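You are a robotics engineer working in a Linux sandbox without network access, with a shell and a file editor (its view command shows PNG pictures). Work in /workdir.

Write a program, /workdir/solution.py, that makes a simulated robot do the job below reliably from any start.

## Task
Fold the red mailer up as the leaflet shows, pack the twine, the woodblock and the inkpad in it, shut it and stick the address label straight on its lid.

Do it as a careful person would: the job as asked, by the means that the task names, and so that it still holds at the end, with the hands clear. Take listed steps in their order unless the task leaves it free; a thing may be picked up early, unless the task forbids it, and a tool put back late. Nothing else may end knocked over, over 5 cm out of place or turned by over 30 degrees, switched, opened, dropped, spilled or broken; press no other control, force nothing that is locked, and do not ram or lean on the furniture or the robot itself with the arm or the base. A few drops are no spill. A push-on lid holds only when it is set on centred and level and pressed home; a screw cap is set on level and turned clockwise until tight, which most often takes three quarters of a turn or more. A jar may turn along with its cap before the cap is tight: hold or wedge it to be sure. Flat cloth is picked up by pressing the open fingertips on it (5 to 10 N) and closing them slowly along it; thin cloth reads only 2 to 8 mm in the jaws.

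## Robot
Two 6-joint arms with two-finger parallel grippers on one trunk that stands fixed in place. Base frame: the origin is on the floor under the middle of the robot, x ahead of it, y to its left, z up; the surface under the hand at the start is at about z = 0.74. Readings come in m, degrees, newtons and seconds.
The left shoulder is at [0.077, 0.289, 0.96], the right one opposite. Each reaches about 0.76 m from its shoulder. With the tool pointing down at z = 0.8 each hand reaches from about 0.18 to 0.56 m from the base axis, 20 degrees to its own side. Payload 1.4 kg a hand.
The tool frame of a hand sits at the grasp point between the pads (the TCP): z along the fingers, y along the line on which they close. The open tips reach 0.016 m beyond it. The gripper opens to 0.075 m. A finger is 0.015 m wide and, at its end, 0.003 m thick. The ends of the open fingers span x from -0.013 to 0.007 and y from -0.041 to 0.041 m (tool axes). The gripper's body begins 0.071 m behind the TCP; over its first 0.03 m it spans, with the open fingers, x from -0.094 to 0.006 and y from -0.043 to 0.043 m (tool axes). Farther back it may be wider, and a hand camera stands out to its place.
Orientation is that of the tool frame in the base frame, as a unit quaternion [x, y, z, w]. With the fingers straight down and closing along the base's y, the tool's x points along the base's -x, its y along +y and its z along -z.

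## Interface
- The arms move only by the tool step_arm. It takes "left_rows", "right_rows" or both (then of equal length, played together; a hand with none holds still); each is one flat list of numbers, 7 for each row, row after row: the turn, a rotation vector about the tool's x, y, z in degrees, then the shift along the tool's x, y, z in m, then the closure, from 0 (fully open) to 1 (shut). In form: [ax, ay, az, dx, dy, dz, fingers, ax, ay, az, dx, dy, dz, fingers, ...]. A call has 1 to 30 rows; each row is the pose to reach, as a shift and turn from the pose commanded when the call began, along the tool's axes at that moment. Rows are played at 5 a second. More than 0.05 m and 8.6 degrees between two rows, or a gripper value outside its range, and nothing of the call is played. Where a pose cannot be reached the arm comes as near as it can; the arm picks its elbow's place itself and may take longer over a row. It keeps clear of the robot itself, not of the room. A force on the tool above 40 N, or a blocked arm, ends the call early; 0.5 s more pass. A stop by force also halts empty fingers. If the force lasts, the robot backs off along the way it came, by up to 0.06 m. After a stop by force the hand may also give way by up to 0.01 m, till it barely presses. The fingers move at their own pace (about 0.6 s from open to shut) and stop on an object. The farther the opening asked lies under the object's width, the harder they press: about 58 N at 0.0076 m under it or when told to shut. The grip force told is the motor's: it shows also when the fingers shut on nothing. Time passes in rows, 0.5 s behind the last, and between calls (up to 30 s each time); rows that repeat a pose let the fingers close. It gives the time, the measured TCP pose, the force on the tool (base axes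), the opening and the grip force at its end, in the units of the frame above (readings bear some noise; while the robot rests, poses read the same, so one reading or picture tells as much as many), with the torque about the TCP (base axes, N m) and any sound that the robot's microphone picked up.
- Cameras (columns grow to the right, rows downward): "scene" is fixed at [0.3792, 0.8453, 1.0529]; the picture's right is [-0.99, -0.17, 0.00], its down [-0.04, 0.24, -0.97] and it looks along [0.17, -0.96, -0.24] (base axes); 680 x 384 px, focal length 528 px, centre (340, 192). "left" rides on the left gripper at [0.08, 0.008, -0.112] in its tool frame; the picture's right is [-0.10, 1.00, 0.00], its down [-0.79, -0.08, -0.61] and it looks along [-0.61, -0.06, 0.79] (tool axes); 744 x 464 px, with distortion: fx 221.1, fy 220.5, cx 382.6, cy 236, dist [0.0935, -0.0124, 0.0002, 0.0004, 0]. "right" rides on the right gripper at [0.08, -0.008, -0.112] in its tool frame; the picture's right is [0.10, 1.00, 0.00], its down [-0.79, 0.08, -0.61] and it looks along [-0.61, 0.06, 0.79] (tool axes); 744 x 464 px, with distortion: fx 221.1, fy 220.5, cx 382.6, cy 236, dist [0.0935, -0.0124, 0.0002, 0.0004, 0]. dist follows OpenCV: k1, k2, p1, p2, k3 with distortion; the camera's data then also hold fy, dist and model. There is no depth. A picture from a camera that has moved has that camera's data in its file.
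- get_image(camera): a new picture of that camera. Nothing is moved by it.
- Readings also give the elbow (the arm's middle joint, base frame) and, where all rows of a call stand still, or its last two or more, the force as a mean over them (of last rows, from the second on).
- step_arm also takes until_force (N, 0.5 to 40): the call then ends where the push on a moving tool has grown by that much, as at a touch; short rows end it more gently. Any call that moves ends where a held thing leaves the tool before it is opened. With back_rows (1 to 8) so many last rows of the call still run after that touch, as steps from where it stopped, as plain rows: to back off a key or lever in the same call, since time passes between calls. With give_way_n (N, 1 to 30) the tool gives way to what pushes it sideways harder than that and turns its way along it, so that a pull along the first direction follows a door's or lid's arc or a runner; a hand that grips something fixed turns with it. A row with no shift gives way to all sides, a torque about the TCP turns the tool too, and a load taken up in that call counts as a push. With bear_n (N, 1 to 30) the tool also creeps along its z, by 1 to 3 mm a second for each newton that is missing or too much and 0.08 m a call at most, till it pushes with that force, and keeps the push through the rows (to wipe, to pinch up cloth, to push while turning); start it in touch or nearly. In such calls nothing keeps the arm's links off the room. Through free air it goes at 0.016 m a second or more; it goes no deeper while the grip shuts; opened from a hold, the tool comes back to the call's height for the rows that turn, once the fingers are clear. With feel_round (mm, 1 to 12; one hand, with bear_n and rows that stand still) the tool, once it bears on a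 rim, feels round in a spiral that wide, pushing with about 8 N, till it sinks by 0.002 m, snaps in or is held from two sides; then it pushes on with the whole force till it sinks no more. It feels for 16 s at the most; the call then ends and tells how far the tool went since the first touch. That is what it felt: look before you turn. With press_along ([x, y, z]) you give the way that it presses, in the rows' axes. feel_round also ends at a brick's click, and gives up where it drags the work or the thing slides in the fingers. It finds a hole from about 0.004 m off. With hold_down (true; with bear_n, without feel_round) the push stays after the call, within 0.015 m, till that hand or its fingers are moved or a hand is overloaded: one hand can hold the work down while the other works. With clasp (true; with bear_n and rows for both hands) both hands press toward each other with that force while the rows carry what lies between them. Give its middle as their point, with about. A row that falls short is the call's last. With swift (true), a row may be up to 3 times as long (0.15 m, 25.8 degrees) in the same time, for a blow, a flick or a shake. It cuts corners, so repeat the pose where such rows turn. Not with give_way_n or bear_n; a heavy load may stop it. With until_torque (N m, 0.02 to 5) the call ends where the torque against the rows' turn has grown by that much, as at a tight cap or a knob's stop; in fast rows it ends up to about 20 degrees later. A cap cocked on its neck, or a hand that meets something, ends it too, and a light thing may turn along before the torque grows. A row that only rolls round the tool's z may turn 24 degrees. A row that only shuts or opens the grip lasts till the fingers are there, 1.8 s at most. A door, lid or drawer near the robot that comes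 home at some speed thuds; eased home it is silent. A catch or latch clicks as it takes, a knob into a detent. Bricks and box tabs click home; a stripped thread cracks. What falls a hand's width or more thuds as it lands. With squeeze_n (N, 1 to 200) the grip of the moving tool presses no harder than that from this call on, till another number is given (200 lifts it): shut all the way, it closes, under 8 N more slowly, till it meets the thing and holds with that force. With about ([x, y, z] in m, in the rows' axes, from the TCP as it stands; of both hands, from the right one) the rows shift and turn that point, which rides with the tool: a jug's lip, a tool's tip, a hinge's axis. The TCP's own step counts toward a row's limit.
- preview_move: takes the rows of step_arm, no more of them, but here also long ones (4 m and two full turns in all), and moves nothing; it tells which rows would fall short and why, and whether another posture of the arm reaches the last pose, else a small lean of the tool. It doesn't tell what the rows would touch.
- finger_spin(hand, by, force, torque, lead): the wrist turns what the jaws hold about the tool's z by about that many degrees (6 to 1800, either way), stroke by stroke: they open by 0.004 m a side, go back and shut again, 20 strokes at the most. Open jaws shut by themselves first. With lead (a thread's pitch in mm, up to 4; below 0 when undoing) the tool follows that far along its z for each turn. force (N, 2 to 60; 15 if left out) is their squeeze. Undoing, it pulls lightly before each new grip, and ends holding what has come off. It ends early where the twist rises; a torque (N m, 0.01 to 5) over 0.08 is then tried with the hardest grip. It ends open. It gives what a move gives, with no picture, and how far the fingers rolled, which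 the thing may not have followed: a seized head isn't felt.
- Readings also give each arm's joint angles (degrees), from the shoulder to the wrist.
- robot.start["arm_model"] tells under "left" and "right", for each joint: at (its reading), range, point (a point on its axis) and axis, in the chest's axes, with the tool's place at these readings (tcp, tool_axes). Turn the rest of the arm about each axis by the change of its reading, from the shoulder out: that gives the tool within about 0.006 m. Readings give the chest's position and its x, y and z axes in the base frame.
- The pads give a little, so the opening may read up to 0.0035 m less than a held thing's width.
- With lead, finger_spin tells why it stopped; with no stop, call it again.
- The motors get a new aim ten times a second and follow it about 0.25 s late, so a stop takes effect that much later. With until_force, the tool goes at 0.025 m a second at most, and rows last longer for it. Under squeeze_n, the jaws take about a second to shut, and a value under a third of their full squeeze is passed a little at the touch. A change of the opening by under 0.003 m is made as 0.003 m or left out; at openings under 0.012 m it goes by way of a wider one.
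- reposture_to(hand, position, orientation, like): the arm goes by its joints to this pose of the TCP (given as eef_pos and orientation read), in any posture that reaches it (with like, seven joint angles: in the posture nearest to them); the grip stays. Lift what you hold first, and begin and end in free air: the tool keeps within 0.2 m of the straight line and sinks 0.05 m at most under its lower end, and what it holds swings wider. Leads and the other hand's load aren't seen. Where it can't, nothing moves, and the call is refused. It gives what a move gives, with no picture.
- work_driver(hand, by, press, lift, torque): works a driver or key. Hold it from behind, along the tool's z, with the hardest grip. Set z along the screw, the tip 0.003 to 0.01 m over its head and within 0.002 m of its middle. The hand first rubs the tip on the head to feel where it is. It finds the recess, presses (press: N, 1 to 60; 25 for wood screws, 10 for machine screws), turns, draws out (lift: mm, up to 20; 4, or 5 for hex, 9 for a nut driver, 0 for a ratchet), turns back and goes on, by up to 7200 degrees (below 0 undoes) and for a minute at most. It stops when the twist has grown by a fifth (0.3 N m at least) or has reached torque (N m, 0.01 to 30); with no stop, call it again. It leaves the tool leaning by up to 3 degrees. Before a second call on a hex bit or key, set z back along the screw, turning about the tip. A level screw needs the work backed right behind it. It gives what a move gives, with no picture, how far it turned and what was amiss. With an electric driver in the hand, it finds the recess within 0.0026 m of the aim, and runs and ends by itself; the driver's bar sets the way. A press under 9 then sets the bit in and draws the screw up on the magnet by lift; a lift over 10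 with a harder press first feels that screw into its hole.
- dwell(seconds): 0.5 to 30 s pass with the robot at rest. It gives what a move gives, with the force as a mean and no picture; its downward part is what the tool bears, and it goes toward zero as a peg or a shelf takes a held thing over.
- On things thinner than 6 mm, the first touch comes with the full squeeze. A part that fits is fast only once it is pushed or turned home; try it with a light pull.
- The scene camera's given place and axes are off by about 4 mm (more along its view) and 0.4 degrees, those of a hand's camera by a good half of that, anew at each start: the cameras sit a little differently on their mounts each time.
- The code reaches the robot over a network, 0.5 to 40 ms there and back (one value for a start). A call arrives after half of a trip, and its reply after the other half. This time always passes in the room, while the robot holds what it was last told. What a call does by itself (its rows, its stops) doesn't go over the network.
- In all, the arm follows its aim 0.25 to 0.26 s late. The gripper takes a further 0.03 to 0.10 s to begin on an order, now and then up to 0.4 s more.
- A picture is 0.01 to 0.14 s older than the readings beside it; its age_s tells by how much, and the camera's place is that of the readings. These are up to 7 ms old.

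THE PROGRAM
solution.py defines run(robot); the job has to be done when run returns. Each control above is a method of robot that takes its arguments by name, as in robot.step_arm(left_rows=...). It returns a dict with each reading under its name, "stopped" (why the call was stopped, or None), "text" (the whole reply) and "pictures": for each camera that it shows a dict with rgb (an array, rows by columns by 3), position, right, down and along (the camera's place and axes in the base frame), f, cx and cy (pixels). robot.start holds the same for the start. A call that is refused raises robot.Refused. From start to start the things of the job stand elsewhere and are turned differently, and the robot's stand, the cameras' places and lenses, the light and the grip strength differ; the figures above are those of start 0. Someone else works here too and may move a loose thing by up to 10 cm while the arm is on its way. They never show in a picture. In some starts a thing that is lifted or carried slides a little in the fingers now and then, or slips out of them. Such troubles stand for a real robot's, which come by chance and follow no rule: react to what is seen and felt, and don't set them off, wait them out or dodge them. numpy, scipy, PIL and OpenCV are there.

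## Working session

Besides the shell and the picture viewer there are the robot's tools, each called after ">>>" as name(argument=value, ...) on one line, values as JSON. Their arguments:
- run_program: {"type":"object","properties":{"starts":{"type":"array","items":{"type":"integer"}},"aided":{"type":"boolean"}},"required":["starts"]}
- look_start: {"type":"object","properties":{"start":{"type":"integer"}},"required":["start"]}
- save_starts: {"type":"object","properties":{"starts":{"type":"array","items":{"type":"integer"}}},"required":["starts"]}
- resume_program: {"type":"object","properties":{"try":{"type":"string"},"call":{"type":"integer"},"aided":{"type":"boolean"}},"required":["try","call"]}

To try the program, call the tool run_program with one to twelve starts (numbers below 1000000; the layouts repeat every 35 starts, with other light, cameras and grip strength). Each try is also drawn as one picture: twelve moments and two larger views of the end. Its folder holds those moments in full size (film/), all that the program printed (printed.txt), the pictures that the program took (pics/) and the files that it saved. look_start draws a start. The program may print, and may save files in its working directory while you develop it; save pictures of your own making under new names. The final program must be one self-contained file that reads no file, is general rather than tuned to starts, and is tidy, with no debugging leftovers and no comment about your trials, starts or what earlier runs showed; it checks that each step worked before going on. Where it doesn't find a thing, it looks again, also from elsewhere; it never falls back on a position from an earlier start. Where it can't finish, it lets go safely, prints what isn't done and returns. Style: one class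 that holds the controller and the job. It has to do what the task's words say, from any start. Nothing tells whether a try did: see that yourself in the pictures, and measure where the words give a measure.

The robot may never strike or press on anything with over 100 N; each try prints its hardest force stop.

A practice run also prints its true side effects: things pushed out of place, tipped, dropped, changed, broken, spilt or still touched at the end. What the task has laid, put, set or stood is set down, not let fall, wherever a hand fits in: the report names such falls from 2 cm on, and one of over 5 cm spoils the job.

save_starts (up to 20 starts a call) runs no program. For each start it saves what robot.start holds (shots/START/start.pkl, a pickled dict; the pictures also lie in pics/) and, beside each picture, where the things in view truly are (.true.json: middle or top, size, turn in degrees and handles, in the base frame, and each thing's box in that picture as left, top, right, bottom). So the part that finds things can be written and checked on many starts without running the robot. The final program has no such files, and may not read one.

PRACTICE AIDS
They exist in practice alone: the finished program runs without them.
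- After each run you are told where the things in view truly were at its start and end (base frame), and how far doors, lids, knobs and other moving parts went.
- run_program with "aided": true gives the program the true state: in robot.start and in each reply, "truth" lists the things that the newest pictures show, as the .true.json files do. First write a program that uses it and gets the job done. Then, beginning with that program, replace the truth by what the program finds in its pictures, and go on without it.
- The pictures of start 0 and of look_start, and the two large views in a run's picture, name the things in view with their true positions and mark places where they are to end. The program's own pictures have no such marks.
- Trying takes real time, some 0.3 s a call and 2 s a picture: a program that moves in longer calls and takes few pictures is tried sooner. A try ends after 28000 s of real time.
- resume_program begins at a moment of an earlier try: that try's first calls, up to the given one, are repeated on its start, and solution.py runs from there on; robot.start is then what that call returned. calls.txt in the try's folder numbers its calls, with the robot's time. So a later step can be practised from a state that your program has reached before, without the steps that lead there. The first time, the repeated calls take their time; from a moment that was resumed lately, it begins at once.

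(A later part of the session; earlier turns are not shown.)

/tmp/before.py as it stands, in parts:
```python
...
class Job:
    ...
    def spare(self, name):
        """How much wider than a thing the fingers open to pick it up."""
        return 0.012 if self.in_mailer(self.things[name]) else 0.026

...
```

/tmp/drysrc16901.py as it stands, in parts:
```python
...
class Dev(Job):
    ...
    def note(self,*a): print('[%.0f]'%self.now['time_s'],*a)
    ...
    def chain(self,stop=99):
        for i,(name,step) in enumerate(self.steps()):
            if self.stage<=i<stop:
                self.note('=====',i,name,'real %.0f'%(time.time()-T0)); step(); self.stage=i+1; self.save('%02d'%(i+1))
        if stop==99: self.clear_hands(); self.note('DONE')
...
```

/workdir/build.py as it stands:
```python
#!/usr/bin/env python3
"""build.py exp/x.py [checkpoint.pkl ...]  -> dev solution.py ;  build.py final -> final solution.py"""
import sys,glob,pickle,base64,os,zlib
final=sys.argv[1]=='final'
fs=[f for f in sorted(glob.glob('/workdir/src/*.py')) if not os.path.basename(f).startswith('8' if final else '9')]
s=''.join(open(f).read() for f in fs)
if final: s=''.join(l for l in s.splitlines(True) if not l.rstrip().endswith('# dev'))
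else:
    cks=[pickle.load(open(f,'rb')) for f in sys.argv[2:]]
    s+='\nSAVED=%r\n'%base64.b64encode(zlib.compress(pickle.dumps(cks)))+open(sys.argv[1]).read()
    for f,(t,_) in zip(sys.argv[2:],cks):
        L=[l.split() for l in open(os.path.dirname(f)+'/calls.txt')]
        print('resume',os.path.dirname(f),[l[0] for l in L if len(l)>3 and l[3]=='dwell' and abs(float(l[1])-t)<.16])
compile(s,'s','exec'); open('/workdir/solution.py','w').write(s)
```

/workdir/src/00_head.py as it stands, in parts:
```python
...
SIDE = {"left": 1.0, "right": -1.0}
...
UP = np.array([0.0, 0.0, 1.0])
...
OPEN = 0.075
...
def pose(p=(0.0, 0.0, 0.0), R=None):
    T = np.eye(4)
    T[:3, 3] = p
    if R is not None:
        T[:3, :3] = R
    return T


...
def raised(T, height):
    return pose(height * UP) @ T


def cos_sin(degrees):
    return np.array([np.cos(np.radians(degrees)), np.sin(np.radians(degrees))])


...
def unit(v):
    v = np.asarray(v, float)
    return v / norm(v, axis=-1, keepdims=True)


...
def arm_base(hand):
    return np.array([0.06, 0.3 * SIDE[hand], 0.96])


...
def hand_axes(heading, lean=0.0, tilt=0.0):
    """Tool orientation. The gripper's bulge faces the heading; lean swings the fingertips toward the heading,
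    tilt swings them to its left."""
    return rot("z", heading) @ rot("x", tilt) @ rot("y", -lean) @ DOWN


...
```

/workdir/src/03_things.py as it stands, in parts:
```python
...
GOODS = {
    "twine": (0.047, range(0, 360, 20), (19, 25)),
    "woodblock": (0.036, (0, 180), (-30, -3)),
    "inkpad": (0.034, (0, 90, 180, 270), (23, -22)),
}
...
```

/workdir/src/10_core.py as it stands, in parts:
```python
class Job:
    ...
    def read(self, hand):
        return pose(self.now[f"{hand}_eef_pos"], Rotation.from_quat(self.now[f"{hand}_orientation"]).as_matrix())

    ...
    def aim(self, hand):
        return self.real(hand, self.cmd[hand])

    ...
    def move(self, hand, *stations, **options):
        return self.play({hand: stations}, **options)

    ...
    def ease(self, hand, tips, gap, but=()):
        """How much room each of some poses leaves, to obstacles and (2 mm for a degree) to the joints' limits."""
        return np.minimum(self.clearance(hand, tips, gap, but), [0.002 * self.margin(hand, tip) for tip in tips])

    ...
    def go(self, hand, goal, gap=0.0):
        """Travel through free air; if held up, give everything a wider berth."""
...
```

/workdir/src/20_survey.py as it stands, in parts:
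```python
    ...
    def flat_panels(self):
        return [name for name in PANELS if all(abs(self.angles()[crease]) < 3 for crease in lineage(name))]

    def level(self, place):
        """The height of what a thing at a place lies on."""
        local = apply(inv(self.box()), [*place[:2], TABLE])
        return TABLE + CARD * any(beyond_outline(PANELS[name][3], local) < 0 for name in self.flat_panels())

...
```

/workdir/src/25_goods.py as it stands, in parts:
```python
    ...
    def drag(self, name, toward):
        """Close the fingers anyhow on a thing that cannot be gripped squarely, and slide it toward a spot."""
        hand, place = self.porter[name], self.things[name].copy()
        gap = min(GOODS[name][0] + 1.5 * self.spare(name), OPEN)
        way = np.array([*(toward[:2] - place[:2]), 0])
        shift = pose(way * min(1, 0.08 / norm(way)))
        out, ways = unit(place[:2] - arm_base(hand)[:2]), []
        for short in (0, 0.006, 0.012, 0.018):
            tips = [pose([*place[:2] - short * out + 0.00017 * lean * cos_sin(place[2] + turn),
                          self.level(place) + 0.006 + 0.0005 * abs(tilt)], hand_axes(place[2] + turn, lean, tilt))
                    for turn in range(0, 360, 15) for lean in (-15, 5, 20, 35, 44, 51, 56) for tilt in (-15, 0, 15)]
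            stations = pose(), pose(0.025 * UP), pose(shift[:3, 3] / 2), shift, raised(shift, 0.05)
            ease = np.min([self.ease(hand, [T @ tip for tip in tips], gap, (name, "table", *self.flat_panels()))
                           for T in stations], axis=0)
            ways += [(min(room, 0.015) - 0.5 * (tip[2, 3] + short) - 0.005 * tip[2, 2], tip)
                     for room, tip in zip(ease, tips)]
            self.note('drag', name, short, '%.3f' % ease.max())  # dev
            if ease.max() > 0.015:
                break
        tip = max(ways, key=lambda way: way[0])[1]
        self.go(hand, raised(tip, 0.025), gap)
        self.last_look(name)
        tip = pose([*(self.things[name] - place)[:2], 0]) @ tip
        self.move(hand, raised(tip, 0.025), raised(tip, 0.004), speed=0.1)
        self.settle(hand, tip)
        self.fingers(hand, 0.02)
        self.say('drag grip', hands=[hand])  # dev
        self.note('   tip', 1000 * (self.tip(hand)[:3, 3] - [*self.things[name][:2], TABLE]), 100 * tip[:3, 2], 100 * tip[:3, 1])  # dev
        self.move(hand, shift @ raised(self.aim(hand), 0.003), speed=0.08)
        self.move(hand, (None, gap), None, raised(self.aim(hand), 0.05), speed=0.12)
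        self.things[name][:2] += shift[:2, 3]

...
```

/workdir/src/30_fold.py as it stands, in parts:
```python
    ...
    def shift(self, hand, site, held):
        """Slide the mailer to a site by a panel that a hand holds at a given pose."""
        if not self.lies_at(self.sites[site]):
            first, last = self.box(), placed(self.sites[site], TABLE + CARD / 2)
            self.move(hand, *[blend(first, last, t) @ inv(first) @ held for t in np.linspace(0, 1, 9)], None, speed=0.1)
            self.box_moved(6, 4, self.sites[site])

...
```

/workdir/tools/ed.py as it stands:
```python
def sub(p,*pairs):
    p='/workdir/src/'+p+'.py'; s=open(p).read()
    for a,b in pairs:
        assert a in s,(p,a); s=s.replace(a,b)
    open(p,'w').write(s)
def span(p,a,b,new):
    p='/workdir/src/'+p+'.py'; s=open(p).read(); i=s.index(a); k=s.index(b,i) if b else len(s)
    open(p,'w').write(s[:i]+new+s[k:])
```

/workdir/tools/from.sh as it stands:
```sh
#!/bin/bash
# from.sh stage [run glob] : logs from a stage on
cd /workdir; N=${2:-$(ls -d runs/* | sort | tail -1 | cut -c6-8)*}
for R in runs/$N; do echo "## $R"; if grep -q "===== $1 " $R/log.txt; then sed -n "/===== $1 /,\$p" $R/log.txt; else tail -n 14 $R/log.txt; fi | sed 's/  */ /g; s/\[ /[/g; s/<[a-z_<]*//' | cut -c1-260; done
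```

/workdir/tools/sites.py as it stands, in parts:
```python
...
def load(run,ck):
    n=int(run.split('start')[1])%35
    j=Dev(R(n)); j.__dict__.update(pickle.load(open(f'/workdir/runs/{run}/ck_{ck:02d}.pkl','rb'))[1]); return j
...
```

```bash
cd /workdir && cat tools/sites.py | head -30; cat tools/dry.py | head -80
```

```text
import sys,pickle,numpy as np,glob,os,time
src=''.join(open(f).read() for f in sorted(glob.glob('/workdir/src/*.py')) if os.path.basename(f)[0]!='9')
exec(src); sys.stdout=_out
class R:
    def __init__(s,n): s.start=pickle.load(open(f'/workdir/shots/{n}/start.pkl','rb'))
def load(run,ck):
    n=int(run.split('start')[1])%35
    j=Dev(R(n)); j.__dict__.update(pickle.load(open(f'/workdir/runs/{run}/ck_{ck:02d}.pkl','rb'))[1]); return j
if __name__=='__main__' and len(sys.argv)>1:
  for run in sys.argv[1:]:
    j=load(run,1); print(run,j.things['label']*[1000,1000,1])
    u,poses,o,s=SITES[RIGHT]
    extra=[((85,30,34),90,18,0),((60,0,60),90,30,0),((85,0,6),90,30,0)]
    for P in (poses,{**poses,RIGHT:poses[RIGHT]+extra}):
        p=j.choose_site(u,P,o,s)
        print('    margins',np.array([j.margin(RIGHT,j.at(*st,placed(p))) for st in poses[RIGHT]+extra]),'%.0f'%j.margin(LEFT,j.at(*poses[LEFT][0],placed(p))))
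"""Kinematic dry run of the chain on saved layouts: dry.py first_stage last_stage layouts..."""
import sys,pickle,numpy as np,glob,os,traceback,time,re
sys.path.insert(0,'/workdir'); from tools.lay import layout
src=''.join(open(f).read() for f in sorted(glob.glob('/workdir/src/*.py')) if os.path.basename(f)[0]!='9'); open('/tmp/drysrc%d.py'%os.getpid(),'w').write(src)
exec(compile(src,'/tmp/drysrc%d.py'%os.getpid(),'exec'),globals()); sys.stdout=_out; cv2.setNumThreads(1)
ALL=pickle.load(open('/tmp/all.pkl','rb')); V=os.environ.get('V')
REC=[];i=0
class R:
    def __init__(s,n): s.start=pickle.load(open(f'/workdir/shots/{n}/start.pkl','rb')); s.t=0
    def step_arm(s,**k):
        s.t+=len(k.get('left_rows') or k.get('right_rows'))/35+.5; return s.dwell(0)
    def dwell(s,seconds): s.t+=seconds; return dict(s.start,time_s=s.t,text='click',left_grip_force=0,right_grip_force=s.t**30,**{h+'_finger_gap':max(.0065,j.gap[h]) for h in HANDS})
class D(Dev):
    def read(s,h): return s.cmd[h] if hasattr(s,'cmd') else Job.read(s,h)
    def say(s,*a,**k): pass
    seen=save=say
    def note(s,*a):
        if V or a[0] in('REACH','drag') or a[0]=='site' and float(a[2])<.012 or a[0]=='label plan' and a[1][0]<.015 or a[0]=='dabs' and float(a[1])<.02: Dev.note(s,*a)
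        elif a[0]=='aside': print(a[1][0]+('' if float(a[3].split()[1])>.04 else '(room%s)'%a[3].split()[1])+('' if float(a[3].split()[3])>.004 else '-drag'))
    def view(s,*a): return {"rgb":np.zeros(1)}
    def look(s,*c,scan=()):
        for c in scan:
            if c in (('front',0,40),('tuck',0,30)): s.expect(c[0],10,1)
        return [None]
    def holds(s,n): return True
    def looks_rather(s,*a): return False
    def look_anew(s): pass
    def pushing(s,h,tip,*a):
        T=Job.pushing(s,h,tip,*a); m=s.margin(h,T)
        if m<3: print('   PUSHMARGIN %.0f'%m,h,arm_angles(h,s.as_read(h,T))[0],where())
        return tip
    def play(s,paths,speed=.24,**k):
        if os.environ.get('REC') and not any(f.name in('go','carry') for f in traceback.extract_stack()):
          for h,st in paths.items():
            for x in st:
                x=x[0] if isinstance(x,tuple) else x
                if x is not None: REC.append((i,h,where(),inv(s.box())@x))
        if V:
          for h,st in paths.items():
            rows=s.rows_to(h,s.legs(h,st,speed)); B=np.array([arm_balls(h,s.real(h,T),g) for T,g in rows]); B=B[:,B[0,:,3]>.0135]
            near={n:round(1000*g.min()) for n,g in s.gaps(h,B).items() if g.min()<(-.006 if n in PANELS else .002)}
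            m=min(arm_angles(h,T)[1] for T,g in rows)
            if near or m<6: print('   CLOSE[%.0f]'%s.now['time_s'],h[0],near,'m%.0f'%m,where())
        return Job.play(s,paths,speed,**k)
def find_thing(v,name,c,half,*a):
    if name=='stuck label': return 1,place_of(j.label_spot())
    return (0 if half<.02 and name!='label' else 1),j.things.get(name,np.zeros(3)).copy()
a,b=map(int,sys.argv[1:3])
for n in map(int,sys.argv[3:]):
    print('## layout',n); j=D(R(n)); T=layout(n); pl=lambda k:np.array([*T[k]['centre'][:2],T[k]['yaw']])
    j.things={k:pl(k) for k in GOODS}|{'label':pl('address label')}; j.box_moved(1,1,pl('red mailer'))
    feeder=feeder_block(j.things["label"])[0]
    known = (blank_gap(j.box(), MAP) < 0.02) | (np.linalg.norm(MAP - feeder[:3, 3], axis=-1) < 0.15)
    for k in GOODS: known |= np.linalg.norm(MAP[..., :2] - j.things[k][:2], axis=-1) < 0.05
    x=j.x; j.x=ALL[n][1]; views=[Job.view(j,c,p) for c,p in j.robot.start['pictures'].items()]; j.x=x
    j.map=map_table(views,np.array([j.box()[:2, 3], *(j.things[k][:2] for k in GOODS)]), known); j.park(*HANDS)
    if n==33: j.map=pickle.load(open('/workdir/runs/085_start138/ck_01.pkl','rb'))[1]['map']
    if os.environ.get('REC'):
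        j.sites={k:np.array(v[0]) for k,v in SITES.items()}; j.box_moved(1,1,j.sites['walls'])
        j.things.update(twine=np.array([.585,.335,0]),inkpad=np.array([.5,.32,0]),woodblock=np.array([.6,.26,0]))
    try:
        for i,(name,step) in enumerate(j.steps()):
            if a<=i<=b:
                t0=time.time(); step()
                if V: print('== done',i,name,'cpu %.0f sim %.0f'%(time.time()-t0,j.robot.t))
    except Exception as e: print('EXC',name,repr(e),[f'{f.name}: {f.line[:80 if V else 0]}' for f in traceback.extract_tb(e.__traceback__)[1:] if f.name not in ('move','play','rows_to','<dictcomp>')][-3:])
if REC: pickle.dump(REC,open('/tmp/rec.pkl','wb'))
```

```bash
cd /workdir && cat > /tmp/dr.py <<'E'
import sys; sys.argv=sys.argv[:1]
exec(open('/workdir/tools/sites.py').read())
def ev(j,name,place=None):
    hand=j.porter[name]
    if place is not None: j.things[name]=np.array(place)
    place=j.things[name].copy(); toward=np.array([0.4,0.22*SIDE[hand]]); gap=min(GOODS[name][0]+1.5*j.spare(name),OPEN)
    j.tip=lambda h: pose([0.33,-0.3,0.94],hand_axes(55,45))
    way=np.array([*(toward-place[:2]),0]); shift=pose(way*min(1,.08/norm(way))); out=unit(place[:2]-arm_base(hand)[:2])
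    print(name,place*[1000,1000,1])
    for short in (0,.006,.012):
        P=[(t,l) for t in range(0,360,15) for l in (-28,-15,5,20,35,44,51,56)]
        tips=[pose([*place[:2]-short*out+0.00017*l*cos_sin(place[2]+t),j.level(place)+.006],hand_axes(place[2]+t,l)) for t,l in P]
        E=np.array([j.ease(hand,[T@t for t in tips],gap,(name,'table',*j.flat_panels())) for T in (pose(),pose(.025*UP),pose(shift[:3,3]/2),shift,raised(shift,.05))])
        k=E.min(0).argmax(); print('  ',short,P[k],1000*E[:,k])
for run,ck,name,pl in (('098_start352',8,'woodblock',None),('098_start352',8,'woodblock',(.67,.158,-138)),('085_start107',8,'woodblock',None),('090_start166',1,'twine',None),('083_start54',8,'woodblock',None),('085_start120',1,'woodblock',None)):
    j=load(run,ck); print(run,end=' '); ev(j,name,pl)
E
python3 /tmp/dr.py; bash tools/from.sh 1 090_start166 | awk '/===== 2/{exit} {print}' | grep twine | cut -c1-130
```

```text
098_start352 woodblock [647 154 43]
   0 (255, 44) [19 16 25 13 20]
   0.006 (255, 44) [24 29 21 12 21]
   0.012 (255, 44) [27 39 18 11 23]
098_start352 woodblock [670 158 -138]
   0 (90, 44) [14 20 30 7 31]
   0.006 (75, 51) [9 8 31 7 35]
   0.012 (75, 51) [21 23 27 7 35]
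085_start107 woodblock [649 152 40]
   0 (255, 51) [19 31 27 4 30]
   0.006 (255, 44) [17 14 29 3 20]
   0.012 (255, 44) [29 27 25 2 21]
090_start166 twine [219 308 0]
   0 (315, -28) [25 21 42 31 55]
   0.006 (0, -28) [20 40 41 19 46]
   0.012 (15, -28) [16 33 40 18 51]
083_start54 woodblock [216 256 158]
   0 (240, -28) [25 23 60 85 67]
   0.006 (225, -28) [18 30 52 77 59]
   0.012 (225, -28) [15 24 47 78 61]
085_start120 woodblock [221 202 142]
   0 (255, -28) [29 29 47 29 55]
   0.006 (255, -28) [24 24 52 35 56]
   0.012 (240, -28) [19 31 32 24 47]
[148] seen twine 0.86 [219 311] err [-2 0] 0 z749 tilt0
[148] aside twine [375 410 0] room 0.035 ease -0.004 60 -5 90
[148] drag twine 0 0.019
[156] seen twine 0.71 [218 310] err [-3 -1] 0 z749 tilt0
[165] seen twine 0.83 [223 314] err [-2 -3] 0 z749 tilt0
[168] seen twine 0.83 [223 316] err [-2 -1] 0 z749 tilt0
[168] aside twine [375 410 0] room 0.035 ease -0.001 60 -5 90
[168] drag twine 0 0.022
[175] seen twine 0.69 [222 314] err [-3 -3] 0 z749 tilt0
[185] seen twine 0.86 [235 315] err [-0 -2] 0 z749 tilt0
[188] seen twine 0.86 [233 316] err [-2 -1] 0 z749 tilt0
[188] aside twine [375 410 0] room 0.035 ease 0.009 60 -5 90
[191] seen twine 0.78 [233 316] err [-2 -1] 0 z749 tilt0
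```

```bash
cd /workdir && python3 - <<'E'
import sys
sys.path.insert(0,'tools')
from ed import *
s=open('src/25_goods.py').read()
a=s.index('        way = np.array([*(toward[:2] - place[:2]), 0])'); b=s.index('        self.go(hand, raised(tip, 0.025), gap)')
s=s[:a]+'''        way = np.array([*(toward[:2] - place[:2]), 0])
        way *= min(1, 0.08 / norm(way))
        out = unit(place[:2] - arm_base(hand)[:2])
        grips = np.array(list(product((0, 0.006, 0.012), place[2] + np.arange(0, 360, 15),
                                      (-28, -15, 5, 20, 35, 44, 51, 56))))
        tips = [pose([*place[:2] - short * out + 0.00017 * lean * cos_sin(heading), self.level(place) + 0.0065],
                     hand_axes(heading, lean)) for short, heading, lean in grips]
        ease = np.array([self.ease(hand, [pose(shift) @ tip for tip in tips], gap, (name, "table", *self.flat_panels()))
                         for shift in (0 * UP, 0.025 * UP, way / 2, way / 2 + 0.05 * UP, way, way + 0.05 * UP)])
        halfway, all_the_way = ease[:4].min(0).clip(None, 0.015), ease.min(0) > 0.008
        best = np.argmax(halfway + 0.004 * all_the_way - 0.5 * grips[:, 0] - 0.00003 * np.abs(grips[:, 2] - 15))
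        tip, way = tips[best], way if all_the_way[best] or norm(way) < 0.04 else way / 2
        self.note('drag', name, grips[best] * [1000, 1, 1], 1000 * ease[:, best])  # dev
'''+s[b:]
open('src/25_goods.py','w').write(s)
sub('25_goods',('self.move(hand, shift @ raised(self.aim(hand), 0.003), speed=0.08)','self.move(hand, pose(way) @ raised(self.aim(hand), 0.003), speed=0.08)'),('self.things[name][:2] += shift[:2, 3]','self.things[name][:2] += way[:2]'))
E
cat > exp/one.py <<'E'
def experiment(j):
    j.chain(j.stage+1)
E
python3 build.py exp/one.py runs/098_start352/ck_08.pkl runs/090_start166/ck_01.pkl runs/083_start54/ck_08.pkl
```

```text
resume runs/098_start352 ['321']
resume runs/090_start166 ['40']
resume runs/083_start54 ['316']
```

>>> resume_program(try="runs/098_start352", call=321, aided=true)

```text
start 352: the program ran to its end; ended at 602 s after 57 calls; force stops 0; side effects: none; picture: runs/099_start352/film.png
truly, at the start (base frame, m): red mailer middle [0.356, -0.052, 0.741], turned -87.0 degrees; twine middle [0.532, 0.299, 0.749], turned 71.0 degrees; red mailer inside top [0.36, -0.052, 0.743], turned -87.0 degrees; woodblock middle [0.648, 0.156, 0.749], turned -138.0 degrees; inkpad middle [0.417, 0.219, 0.749], turned -46.0 degrees; address label middle [0.485, -0.29, 0.815], turned -107.0 degrees; red mailer front wall middle [0.271, -0.056, 0.741], turned to 0.0 degrees (shut 90.0, open 0.0); red mailer right front ear middle [0.278, -0.166, 0.741], turned to -0.0 degrees (shut 90.0, open 0.0); red mailer right outer wall middle [0.362, -0.169, 0.741], turned to -0.0 degrees (shut 90.0, open 0.0); red mailer right wall top middle [0.364, -0.202, 0.741], turned to 0.0 degrees (shut 90.0, open 0.0); red mailer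 back wall middle [0.442, -0.048, 0.741], turned to -0.0 degrees (shut 90.0, open 0.0); red mailer right back ear middle [0.446, -0.157, 0.741], turned to 0.0 degrees (shut 90.0, open 0.0); red mailer right inner wall middle [0.365, -0.233, 0.741], turned to 0.0 degrees (shut 90.0, open 0.0); red mailer left inner wall middle [0.347, 0.13, 0.741], turned to 0.0 degrees (shut 90.0, open 0.0); red mailer left front ear middle [0.267, 0.054, 0.741], turned to -0.0 degrees (shut 90.0, open 0.0); red mailer left outer wall middle [0.351, 0.066, 0.741], turned to -0.0 degrees (shut 90.0, open 0.0)
truly, at the end (base frame, m): red mailer middle [0.421, -0.002, 0.741], turned -100.0 degrees; twine middle [0.442, -0.025, 0.752], turned 100.0 degrees; red mailer inside top [0.425, -0.002, 0.743], turned -100.0 degrees; woodblock middle [0.424, 0.028, 0.752], turned 167.0 degrees; inkpad middle [0.598, 0.24, 0.749], turned -90.0 degrees; address label middle [0.485, -0.29, 0.815], turned -107.0 degrees; red mailer tuck flap middle [0.516, -0.018, 0.929], turned to 1.2 degrees (shut 90.0, open 0.0); red mailer lid middle [0.493, -0.014, 0.852], turned to -16.4 degrees (shut 90.0, open 0.0); red mailer left wall top middle [0.436, 0.082, 0.8], turned to 87.4 degrees (shut 90.0, open 0.0); red mailer left lid wing middle [0.511, 0.082, 0.853], turned to 0.3 degrees (shut 90.0, open 0.0); red mailer front wall middle [0.365, 0.008, 0.77], turned to 89.7 degrees (shut 90.0, open 0.0); red mailer left inner wall middle [0.435, 0.078, 0.771], turned to 91.9 degrees (shut 90.0, open 0.0); red mailer right wall top middle [0.406, -0.086, 0.8], turned to 81.8 degrees (shut 90.0, open 0.0); red mailer left outer wall middle [0.436, 0.085, 0.771], turned to 89.5 degrees (shut 90.0, open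 0.0); red mailer right lid wing middle [0.477, -0.111, 0.853], turned to -0.3 degrees (shut 90.0, open 0.0); red mailer left back ear middle [0.467, 0.077, 0.77], turned to 89.5 degrees (shut 90.0, open 0.0)
truly, parts that move: red mailer front wall turns from 90 (shut) to 0 (open) degrees: 0 at the start, 0 to 157.6 on the way, 89.7 at the end; red mailer right front ear turns from 90 (shut) to 0 (open) degrees: -0 at the start, -60.2 to 165.7 on the way, 89.5 at the end; red mailer right outer wall turns from 90 (shut) to 0 (open) degrees: -0 at the start, -0 to 90.5 on the way, 89.6 at the end; red mailer right wall top turns from 90 (shut) to 0 (open) degrees: 0 at the start, 0 to 99 on the way, 81.8 at the end; red mailer back wall turns from 90 (shut) to 0 (open) degrees: -0 at the start, -0.1 to 153.5 on the way, 89.2 at the end; red mailer right back ear turns from 90 (shut) to 0 (open) degrees: 0 at the start, -47.7 to 162.6 on the way, 89.5 at the end; red mailer right inner wall turns from 90 (shut) to 0 (open) degrees: 0 at the start, 0 to 112 on the way, 97.4 at the end; red mailer left inner wall turns from 90 (shut) to 0 (open) degrees: 0 at the start, 0 to 111.8 on the way, 91.9 at the end
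```

>>> resume_program(try="runs/090_start166", call=40, aided=true)

```text
start 166: the program ran to its end; ended at 225 s after 96 calls; force stops 0; side effects: none; picture: runs/100_start166/film.png
truly, at the start (base frame, m): red mailer middle [0.421, 0.083, 0.741], turned -61.0 degrees; twine middle [0.221, 0.311, 0.749], turned 142.0 degrees; red mailer inside top [0.424, 0.085, 0.743], turned -61.0 degrees; woodblock middle [0.43, 0.366, 0.749], turned 90.0 degrees; inkpad middle [0.431, 0.291, 0.749], turned -20.0 degrees; address label middle [0.505, -0.259, 0.815], turned -63.0 degrees; red mailer left inner wall middle [0.332, 0.241, 0.741], turned to 0.0 degrees (shut 90.0, open 0.0); red mailer left wall top middle [0.347, 0.213, 0.741], turned to 0.0 degrees (shut 90.0, open 0.0); red mailer front wall middle [0.346, 0.041, 0.741], turned to 0.0 degrees (shut 90.0, open 0.0); red mailer left outer wall middle [0.363, 0.185, 0.741], turned to -0.0 degrees (shut 90.0, open 0.0); red mailer left front ear middle [0.293, 0.137, 0.741], turned to -0.0 degrees (shut 90.0, open 0.0); red mailer right front ear middle [0.401, -0.054, 0.741], turned to -0.0 degrees (shut 90.0, open 0.0); red mailer left back ear middle [0.44, 0.22, 0.741], turned to 0.0 degrees (shut 90.0, open 0.0); red mailer right outer wall middle [0.478, -0.02, 0.741], turned to -0.0 degrees (shut 90.0, open 0.0); red mailer left lid wing middle [0.521, 0.252, 0.741], turned to 0.0 degrees (shut 90.0, open 0.0); red mailer right wall top middle [0.494, -0.048, 0.741], turned to 0.0 degrees (shut 90.0, open 0.0)
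truly, at the end (base frame, m): red mailer middle [0.388, 0.063, 0.742], turned 15.0 degrees; twine middle [0.378, 0.411, 0.749], turned -168.0 degrees; red mailer inside top [0.387, 0.067, 0.743], turned 15.0 degrees; woodblock middle [0.505, 0.38, 0.749], turned 30.0 degrees; inkpad middle [0.586, 0.352, 0.749], turned -119.0 degrees; address label middle [0.505, -0.259, 0.815], turned -63.0 degrees; red mailer right lid wing middle [0.44, 0.253, 0.742], turned to 0.0 degrees (shut 90.0, open 0.0); red mailer front wall middle [0.41, -0.019, 0.742], turned to 0.0 degrees (shut 90.0, open 0.0); red mailer left front ear middle [0.304, -0.046, 0.742], turned to 0.1 degrees (shut 90.0, open 0.0); red mailer lid middle [0.345, 0.227, 0.742], turned to -0.0 degrees (shut 90.0, open 0.0); red mailer right back ear middle [0.473, 0.173, 0.742], turned to 0.1 degrees (shut 90.0, open 0.0); red mailer tuck flap middle [0.325, 0.305, 0.742], turned to 0.1 degrees (shut 90.0, open 0.0); red mailer left outer wall middle [0.275, 0.033, 0.742], turned to 0.1 degrees (shut 90.0, open 0.0); red mailer back wall middle [0.367, 0.146, 0.742], turned to -0.0 degrees (shut 90.0, open 0.0); red mailer right front ear middle [0.516, 0.01, 0.742], turned to 0.2 degrees (shut 90.0, open 0.0); red mailer left wall top middle [0.243, 0.025, 0.742], turned to 0.0 degrees (shut 90.0, open 0.0)
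truly, parts that move: red mailer left inner wall turns from 90 (shut) to 0 (open) degrees: 0 at the start, 0 to 0 on the way, 0 at the end; red mailer left wall top turns from 90 (shut) to 0 (open) degrees: 0 at the start, 0 to 0 on the way, 0 at the end; red mailer front wall turns from 90 (shut) to 0 (open) degrees: 0 at the start, 0 to 0 on the way, 0 at the end; red mailer left outer wall turns from 90 (shut) to 0 (open) degrees: -0 at the start, -0 to 0.1 on the way, 0.1 at the end; red mailer left front ear turns from 90 (shut) to 0 (open) degrees: -0 at the start, -0 to 0.1 on the way, 0.1 at the end; red mailer right front ear turns from 90 (shut) to 0 (open) degrees: -0 at the start, -0 to 0.2 on the way, 0.2 at the end; red mailer left back ear turns from 90 (shut) to 0 (open) degrees: 0 at the start, 0 to 0.2 on the way, 0.2 at the end; red mailer right outer wall turns from 90 (shut) to 0 (open) degrees: -0 at the start, -0 to -0 on the way, -0 at the end
```

```bash
cd /workdir && cut -c1-170 runs/099_start352/log.txt; grep -E "twine|drag|tip|EXC|!!" runs/100_start166/log.txt | cut -c1-170
```

```text
[527] ===== 8 pack the woodblock real 0
[532]  seen woodblock 0.94 [648 159] err [0 3] 0 z749 tilt0
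[532] pack woodblock ease -0.011 0 52
[536]  seen woodblock 0.95 [648 159] err [0 3] 0 z749 tilt0
[536] aside woodblock [525 185 0] room 0.070 ease -0.011 0 52 -30
[536] drag woodblock [6 297 44] [25 22 20 37 11 25]
[547]  seen woodblock 0.72 [652 155] err [4 -1] -3 z749 tilt0
[551] drag grip: back 89 lid -16 Lfe 90 Lbe 90 Louter 90 Ltop 87 Linner 92   |l [-187 198 6] F[-1 6 1] g49.1/50
[551]    tip [-1 -6 8] [32 -62 -72] [89 45 0]
[558]  seen woodblock 0.87 [574 163] err [3 -1] -1 z749 tilt0
[558] aside woodblock [525 180 0] room 0.065 ease 0.012 0 20 0
[561]  seen woodblock 0.65 [572 164] err [1 -0] 0 z749 tilt0
[565] gripped: front 90   |l [-187 118 4] F[-1 -3 -0] g35.0/51
[566] lifted:    |l [-186 118 36] F[-1 1 -2] g35.0/50
[573] down:    |l [-196 69 3] F[-1 -2 5] g35.0/50
[577]  seen woodblock 0.81 [526 180] err [1 0] 1 z749 tilt0
[577] pack woodblock ease 0.012 0 26
[580]  seen woodblock 0.70 [525 182] err [-0 2] 3 z749 tilt0
[584] gripped:    |l [-198 70 3] F[-0 0 0] g35.6/51
[585] lifted:    |l [-199 70 35] F[1 -0 -3] g35.6/51
[595] down: Rfe 90 Router 90 Rinner 97   |l [-30 -2 5] F[-0 0 2] g35.6/51
[598]  seen woodblock 0.83 [425 29] err [1 1] 3 z752 tilt0
[598] pack woodblock ease -0.001 180 34
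[602] END real 99: front 90 lid -16 Lfe 90 Lbe 90 Louter 90 Ltop 87 Linner 92 Rtop 82  
  rel twi [19 25 12] -160 t0 woo [-30 -2 12] -93 t0 ink [-269 132 9] 10 t0 add [273 113 75] -7 t0
[144]  seen twine 0.85 [219 311] err [-2 0] 0 z749 tilt0
[144] aside twine [375 410 0] room 0.035 ease -0.004 60 -5 90
[144] drag twine [0 0 -28] [24 43 56 55 61 45]
[154]  seen twine 0.84 [219 311] err [-2 0] 0 z749 tilt0
[158] drag grip:    |l [-300 -67 5] F[1 1 -1] g45.5/53
[158]    tip [-6 -0 7] [-47 0 -88] [0 100 0]
[163]  seen twine 0.84 [289 276] err [-4 -1] 0 z749 tilt0
[163] aside twine [375 410 0] room 0.035 ease 0.043 280 20 -30
[167]  seen twine 0.83 [291 277] err [-2 -0] 0 z749 tilt0
```

```bash
cd /workdir && grep -E "site|slid|END" runs/100_start166/log.txt | cut -c1-170; python3 build.py final; awk 'length>120{print NR": "length": "$0}' solution.py; cp -r src bak/src_100; cp solution.py bak/final_100.py; python3 -c "
used=[306,300,319,325,331,337,343,349,352,361]; print(sorted(n%35 for n in used)); print([(n,n%35) for n in (387,404,393,394,400,391,398,403,409,414,417,386)])"
```

```text
[71] site [390 60 16] 0.001
[71] site [410 165 -85] 0.012
[71] site [440 -40 -100] 0.025
[71] site [410 -15 -105] 0.020
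[201] slid:  |box [390 53 -9 0]  |l [-195 -41 -0] F[1 10 17] g0.0/38 |r [71 -120 -1] F[-1 -3 8] g0.0/41
[211] slid:  |box [384 54 10 0]  |l [-136 216 0] F[5 2 11] g0.0/38 |r [89 -45 0] F[-3 -3 3] g0.0/41
[221] slid:  |box [389 63 14 0]  |l [92 195 1] F[-1 -1 8] g0.0/38 |r [-21 -86 0] F[-4 -0 2] g0.0/40
[225] END real 193:   
[2, 4, 10, 11, 16, 20, 22, 26, 28, 34]
[(387, 2), (404, 19), (393, 8), (394, 9), (400, 15), (391, 6), (398, 13), (403, 18), (409, 24), (414, 29), (417, 32), (386, 1)]
```

View /workdir/runs/097_start306/film.png

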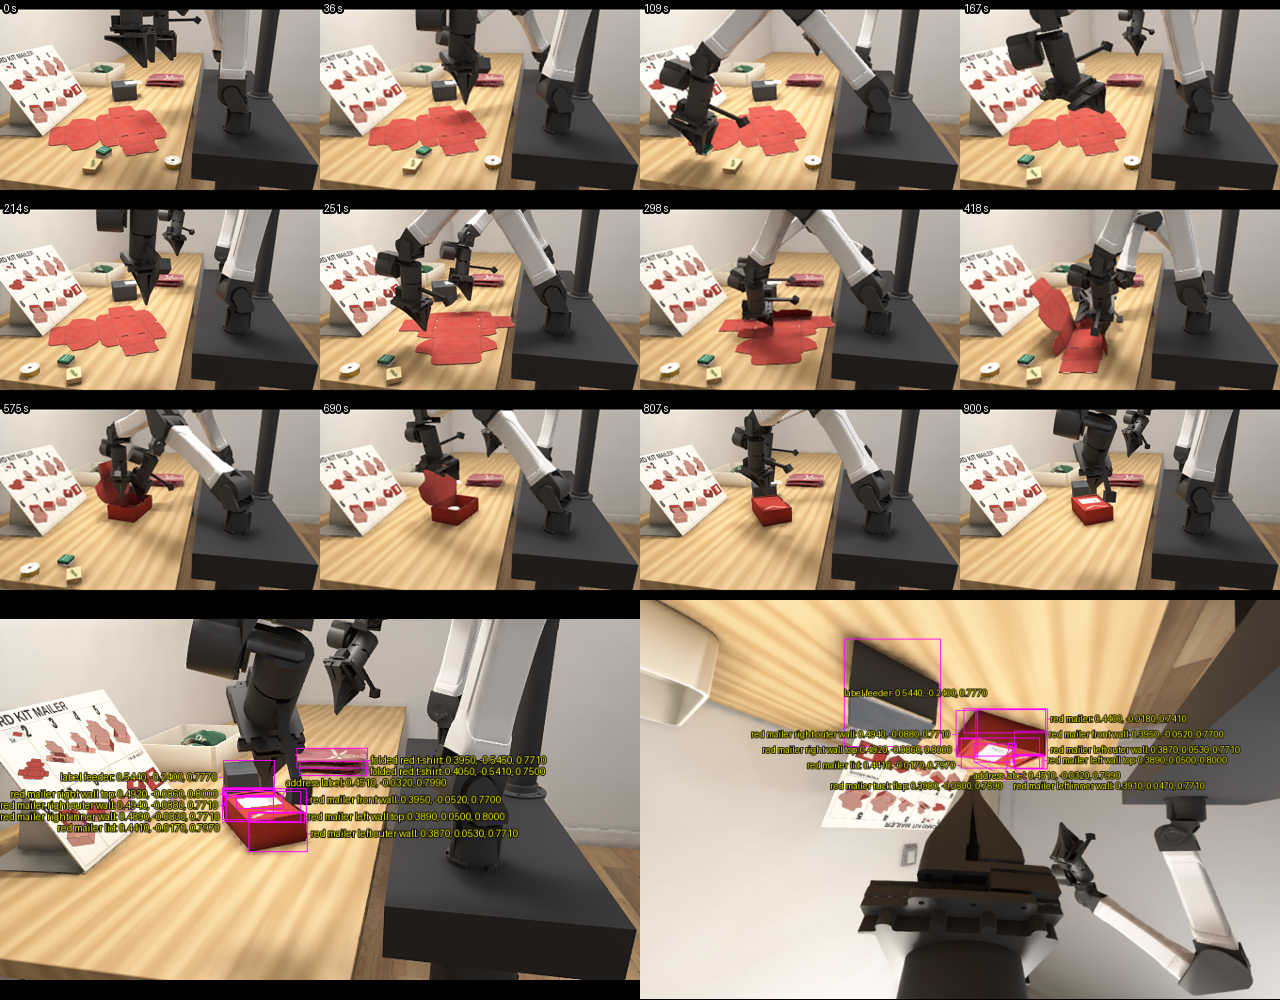

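>>> run_program(starts=[387,404,393,394,400,391,398,403,409,414,417,386])

```text
start 387: the program ran to its end; ended at 910 s after 538 calls; force stops 0; side effects: none; picture: runs/101_start387/film.png
truly, at the start (base frame, m): red mailer middle [0.356, -0.052, 0.741], turned -87.0 degrees; twine middle [0.532, 0.299, 0.749], turned 71.0 degrees; red mailer inside top [0.36, -0.052, 0.743], turned -87.0 degrees; woodblock middle [0.648, 0.156, 0.749], turned -138.0 degrees; inkpad middle [0.417, 0.219, 0.749], turned -46.0 degrees; address label middle [0.485, -0.29, 0.815], turned -107.0 degrees; red mailer left inner wall middle [0.347, 0.129, 0.741], turned to 0.0 degrees (shut 90.0, open 0.0); red mailer left wall top middle [0.349, 0.098, 0.741], turned to 0.0 degrees (shut 90.0, open 0.0); red mailer front wall middle [0.271, -0.056, 0.741], turned to 0.0 degrees (shut 90.0, open 0.0); red mailer left front ear middle [0.267, 0.054, 0.741], turned to -0.0 degrees (shut 90.0, open 0.0); red mailer left outer wall middle [0.351, 0.065, 0.741], turned to -0.0 degrees (shut 90.0, open 0.0); red mailer right front ear middle [0.278, -0.166, 0.741], turned to -0.0 degrees (shut 90.0, open 0.0); red mailer right outer wall middle [0.362, -0.169, 0.741], turned to -0.0 degrees (shut 90.0, open 0.0); red mailer left back ear middle [0.435, 0.062, 0.741], turned to 0.0 degrees (shut 90.0, open 0.0); red mailer right wall top middle [0.364, -0.202, 0.741], turned to 0.0 degrees (shut 90.0, open 0.0); red mailer back wall middle [0.442, -0.048, 0.741], turned to -0.0 degrees (shut 90.0, open 0.0)
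truly, at the end (base frame, m): red mailer middle [0.434, 0.0, 0.741], turned -53.0 degrees; address label middle [0.441, -0.013, 0.799], turned -54.0 degrees; label feeder middle [0.526, -0.302, 0.777], turned -107.0 degrees; red mailer left wall top middle [0.382, 0.068, 0.8], turned to 89.4 degrees (shut 90.0, open 0.0); red mailer left outer wall middle [0.38, 0.071, 0.771], turned to 89.5 degrees (shut 90.0, open 0.0); red mailer left inner wall middle [0.385, 0.065, 0.771], turned to 89.9 degrees (shut 90.0, open 0.0); red mailer left lid wing middle [0.391, 0.058, 0.776], turned to 103.2 degrees (shut 90.0, open 0.0); red mailer right wall top middle [0.485, -0.068, 0.8], turned to 87.6 degrees (shut 90.0, open 0.0); red mailer front wall middle [0.388, -0.034, 0.77], turned to 89.4 degrees (shut 90.0, open 0.0); red mailer tuck flap middle [0.391, -0.032, 0.769], turned to 88.0 degrees (shut 90.0, open 0.0); red mailer right outer wall middle [0.487, -0.071, 0.771], turned to 89.5 degrees (shut 90.0, open 0.0); red mailer right inner wall middle [0.482, -0.065, 0.771], turned to 91.7 degrees (shut 90.0, open 0.0); red mailer right lid wing middle [0.478, -0.058, 0.776], turned to 101.9 degrees (shut 90.0, open 0.0); red mailer lid middle [0.434, 0.0, 0.797], turned to 91.5 degrees (shut 90.0, open 0.0); red mailer back wall middle [0.478, 0.034, 0.771], turned to 90.9 degrees (shut 90.0, open 0.0); folded red t-shirt middle [0.445, -0.645, 0.771], turned -89.0 degrees
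truly, parts that move: red mailer left inner wall turns from 90 (shut) to 0 (open) degrees: 0 at the start, 0 to 102.9 on the way, 89.9 at the end; red mailer left wall top turns from 90 (shut) to 0 (open) degrees: 0 at the start, -0.1 to 99 on the way, 89.4 at the end; red mailer front wall turns from 90 (shut) to 0 (open) degrees: 0 at the start, 0 to 153.7 on the way, 89.4 at the end; red mailer left front ear turns from 90 (shut) to 0 (open) degrees: -0 at the start, -47 to 163.9 on the way, 89.5 at the end; red mailer left outer wall turns from 90 (shut) to 0 (open) degrees: -0 at the start, -0 to 90.5 on the way, 89.5 at the end; red mailer right front ear turns from 90 (shut) to 0 (open) degrees: -0 at the start, -47 to 170.9 on the way, 89.5 at the end; red mailer right outer wall turns from 90 (shut) to 0 (open) degrees: -0 at the start, -0 to 90.5 on the way, 89.5 at the end; red mailer left back ear turns from 90 (shut) to 0 (open) degrees: 0 at the start, -54.8 to 172 on the way, 89.5 at the end

start 404: the program ran to its end; ended at 882 s after 526 calls; force stops 0; side effects: none; picture: runs/101_start404/film.png
truly, at the start (base frame, m): red mailer middle [0.275, -0.028, 0.741], turned -83.0 degrees; twine middle [0.472, 0.225, 0.749], turned 43.0 degrees; red mailer inside top [0.279, -0.027, 0.743], turned -83.0 degrees; woodblock middle [0.217, 0.259, 0.749], turned 157.0 degrees; inkpad middle [0.586, 0.168, 0.749], turned 124.0 degrees; address label middle [0.444, -0.318, 0.815], turned -82.0 degrees; red mailer right back ear middle [0.372, -0.127, 0.741], turned to 0.0 degrees (shut 90.0, open 0.0); red mailer right outer wall middle [0.289, -0.145, 0.741], turned to -0.0 degrees (shut 90.0, open 0.0); red mailer back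 wall middle [0.36, -0.017, 0.741], turned to -0.0 degrees (shut 90.0, open 0.0); red mailer right wall top middle [0.294, -0.177, 0.741], turned to 0.0 degrees (shut 90.0, open 0.0); red mailer right inner wall middle [0.297, -0.208, 0.741], turned to 0.0 degrees (shut 90.0, open 0.0); red mailer right lid wing middle [0.456, -0.104, 0.741], turned to 0.0 degrees (shut 90.0, open 0.0); red mailer right front ear middle [0.205, -0.147, 0.741], turned to -0.0 degrees (shut 90.0, open 0.0); red mailer lid middle [0.443, -0.007, 0.741], turned to -0.0 degrees (shut 90.0, open 0.0); red mailer front wall middle [0.19, -0.039, 0.741], turned to 0.0 degrees (shut 90.0, open 0.0); red mailer left back ear middle [0.345, 0.091, 0.741], turned to 0.0 degrees (shut 90.0, open 0.0)
truly, at the end (base frame, m): red mailer middle [0.431, 0.001, 0.741], turned -55.0 degrees; address label middle [0.444, -0.014, 0.799], turned -55.0 degrees; label feeder middle [0.486, -0.312, 0.777], turned -82.0 degrees; red mailer left wall top middle [0.382, 0.07, 0.8], turned to 90.2 degrees (shut 90.0, open 0.0); red mailer left outer wall middle [0.38, 0.073, 0.771], turned to 89.5 degrees (shut 90.0, open 0.0); red mailer left inner wall middle [0.384, 0.067, 0.771], turned to 89.1 degrees (shut 90.0, open 0.0); red mailer left lid wing middle [0.39, 0.06, 0.776], turned to 103.2 degrees (shut 90.0, open 0.0); red mailer right wall top middle [0.481, -0.068, 0.799], turned to 93.8 degrees (shut 90.0, open 0.0); red mailer front wall middle [0.385, -0.032, 0.77], turned to 89.4 degrees (shut 90.0, open 0.0); red mailer right outer wall middle [0.483, -0.071, 0.771], turned to 89.5 degrees (shut 90.0, open 0.0); red mailer tuck flap middle [0.387, -0.03, 0.769], turned to 88.0 degrees (shut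 90.0, open 0.0); red mailer right inner wall middle [0.478, -0.065, 0.771], turned to 85.5 degrees (shut 90.0, open 0.0); red mailer right lid wing middle [0.474, -0.058, 0.776], turned to 102.0 degrees (shut 90.0, open 0.0); red mailer lid middle [0.432, 0.001, 0.797], turned to 91.5 degrees (shut 90.0, open 0.0); red mailer back wall middle [0.477, 0.034, 0.771], turned to 90.9 degrees (shut 90.0, open 0.0); folded red t-shirt middle [0.345, -0.645, 0.771], turned -89.0 degrees
truly, parts that move: red mailer right back ear turns from 90 (shut) to 0 (open) degrees: 0 at the start, -47.6 to 162.9 on the way, 89.5 at the end; red mailer right outer wall turns from 90 (shut) to 0 (open) degrees: -0 at the start, -0.1 to 90.5 on the way, 89.5 at the end; red mailer back wall turns from 90 (shut) to 0 (open) degrees: -0 at the start, -0.1 to 153.6 on the way, 90.9 at the end; red mailer right wall top turns from 90 (shut) to 0 (open) degrees: 0 at the start, 0 to 99.2 on the way, 93.8 at the end; red mailer right inner wall turns from 90 (shut) to 0 (open) degrees: 0 at the start, 0 to 110.6 on the way, 85.5 at the end; red mailer right lid wing turns from 90 (shut) to 0 (open) degrees: 0 at the start, -3 to 172 on the way, 102 at the end; red mailer right front ear turns from 90 (shut) to 0 (open) degrees: -0 at the start, -47.6 to 163.9 on the way, 89.5 at the end; red mailer lid turns from 90 (shut) to 0 (open) degrees: -0 at the start, -37.9 to 91.5 on the way, 91.5 at the end

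start 393: the program ran to its end; ended at 856 s after 515 calls; force stops 0; side effects: none; picture: runs/101_start393/film.png
truly, at the start (base frame, m): red mailer middle [0.47, -0.074, 0.741], turned -114.0 degrees; twine middle [0.405, 0.149, 0.749], turned -34.0 degrees; red mailer inside top [0.474, -0.075, 0.743], turned -114.0 degrees; woodblock middle [0.574, 0.284, 0.749], turned -128.0 degrees; inkpad middle [0.771, 0.209, 0.749], turned 106.0 degrees; address label middle [0.645, -0.359, 0.815], turned -66.0 degrees; red mailer right front ear middle [0.349, -0.14, 0.741], turned to -0.0 degrees (shut 90.0, open 0.0); red mailer front wall middle [0.392, -0.039, 0.741], turned to 0.0 degrees (shut 90.0, open 0.0); red mailer right outer wall middle [0.422, -0.181, 0.741], turned to -0.0 degrees (shut 90.0, open 0.0); red mailer right wall top middle [0.409, -0.211, 0.741], turned to 0.0 degrees (shut 90.0, open 0.0); red mailer right inner wall middle [0.396, -0.24, 0.741], turned to 0.0 degrees (shut 90.0, open 0.0); red mailer left front ear middle [0.438, 0.061, 0.741], turned to -0.0 degrees (shut 90.0, open 0.0); red mailer left inner wall middle [0.544, 0.092, 0.741], turned to 0.0 degrees (shut 90.0, open 0.0); red mailer left wall top middle [0.531, 0.063, 0.741], turned to 0.0 degrees (shut 90.0, open 0.0); red mailer right back ear middle [0.503, -0.208, 0.741], turned to 0.0 degrees (shut 90.0, open 0.0); red mailer left outer wall middle [0.518, 0.034, 0.741], turned to -0.0 degrees (shut 90.0, open 0.0)
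truly, at the end (base frame, m): red mailer middle [0.444, -0.003, 0.741], turned -52.0 degrees; address label middle [0.452, -0.015, 0.799], turned -51.0 degrees; red mailer left wall top middle [0.392, 0.064, 0.8], turned to 84.9 degrees (shut 90.0, open 0.0); red mailer left outer wall middle [0.39, 0.067, 0.771], turned to 89.5 degrees (shut 90.0, open 0.0); red mailer left inner wall middle [0.395, 0.061, 0.772], turned to 94.3 degrees (shut 90.0, open 0.0); red mailer right front ear middle [0.471, -0.09, 0.769], turned to 89.5 degrees (shut 90.0, open 0.0); red mailer left lid wing middle [0.401, 0.054, 0.776], turned to 103.2 degrees (shut 90.0, open 0.0); red mailer right wall top middle [0.496, -0.07, 0.8], turned to 85.7 degrees (shut 90.0, open 0.0); red mailer front wall middle [0.399, -0.038, 0.77], turned to 89.4 degrees (shut 90.0, open 0.0); red mailer tuck flap middle [0.402, -0.036, 0.769], turned to 88.0 degrees (shut 90.0, open 0.0); red mailer right outer wall middle [0.498, -0.073, 0.771], turned to 89.5 degrees (shut 90.0, open 0.0); red mailer right inner wall middle [0.494, -0.067, 0.772], turned to 93.5 degrees (shut 90.0, open 0.0); red mailer right lid wing middle [0.489, -0.06, 0.776], turned to 102.1 degrees (shut 90.0, open 0.0); red mailer lid middle [0.445, -0.003, 0.797], turned to 91.5 degrees (shut 90.0, open 0.0); red mailer back wall middle [0.489, 0.031, 0.771], turned to 90.9 degrees (shut 90.0, open 0.0); label feeder middle [0.685, -0.342, 0.777], turned -66.0 degrees
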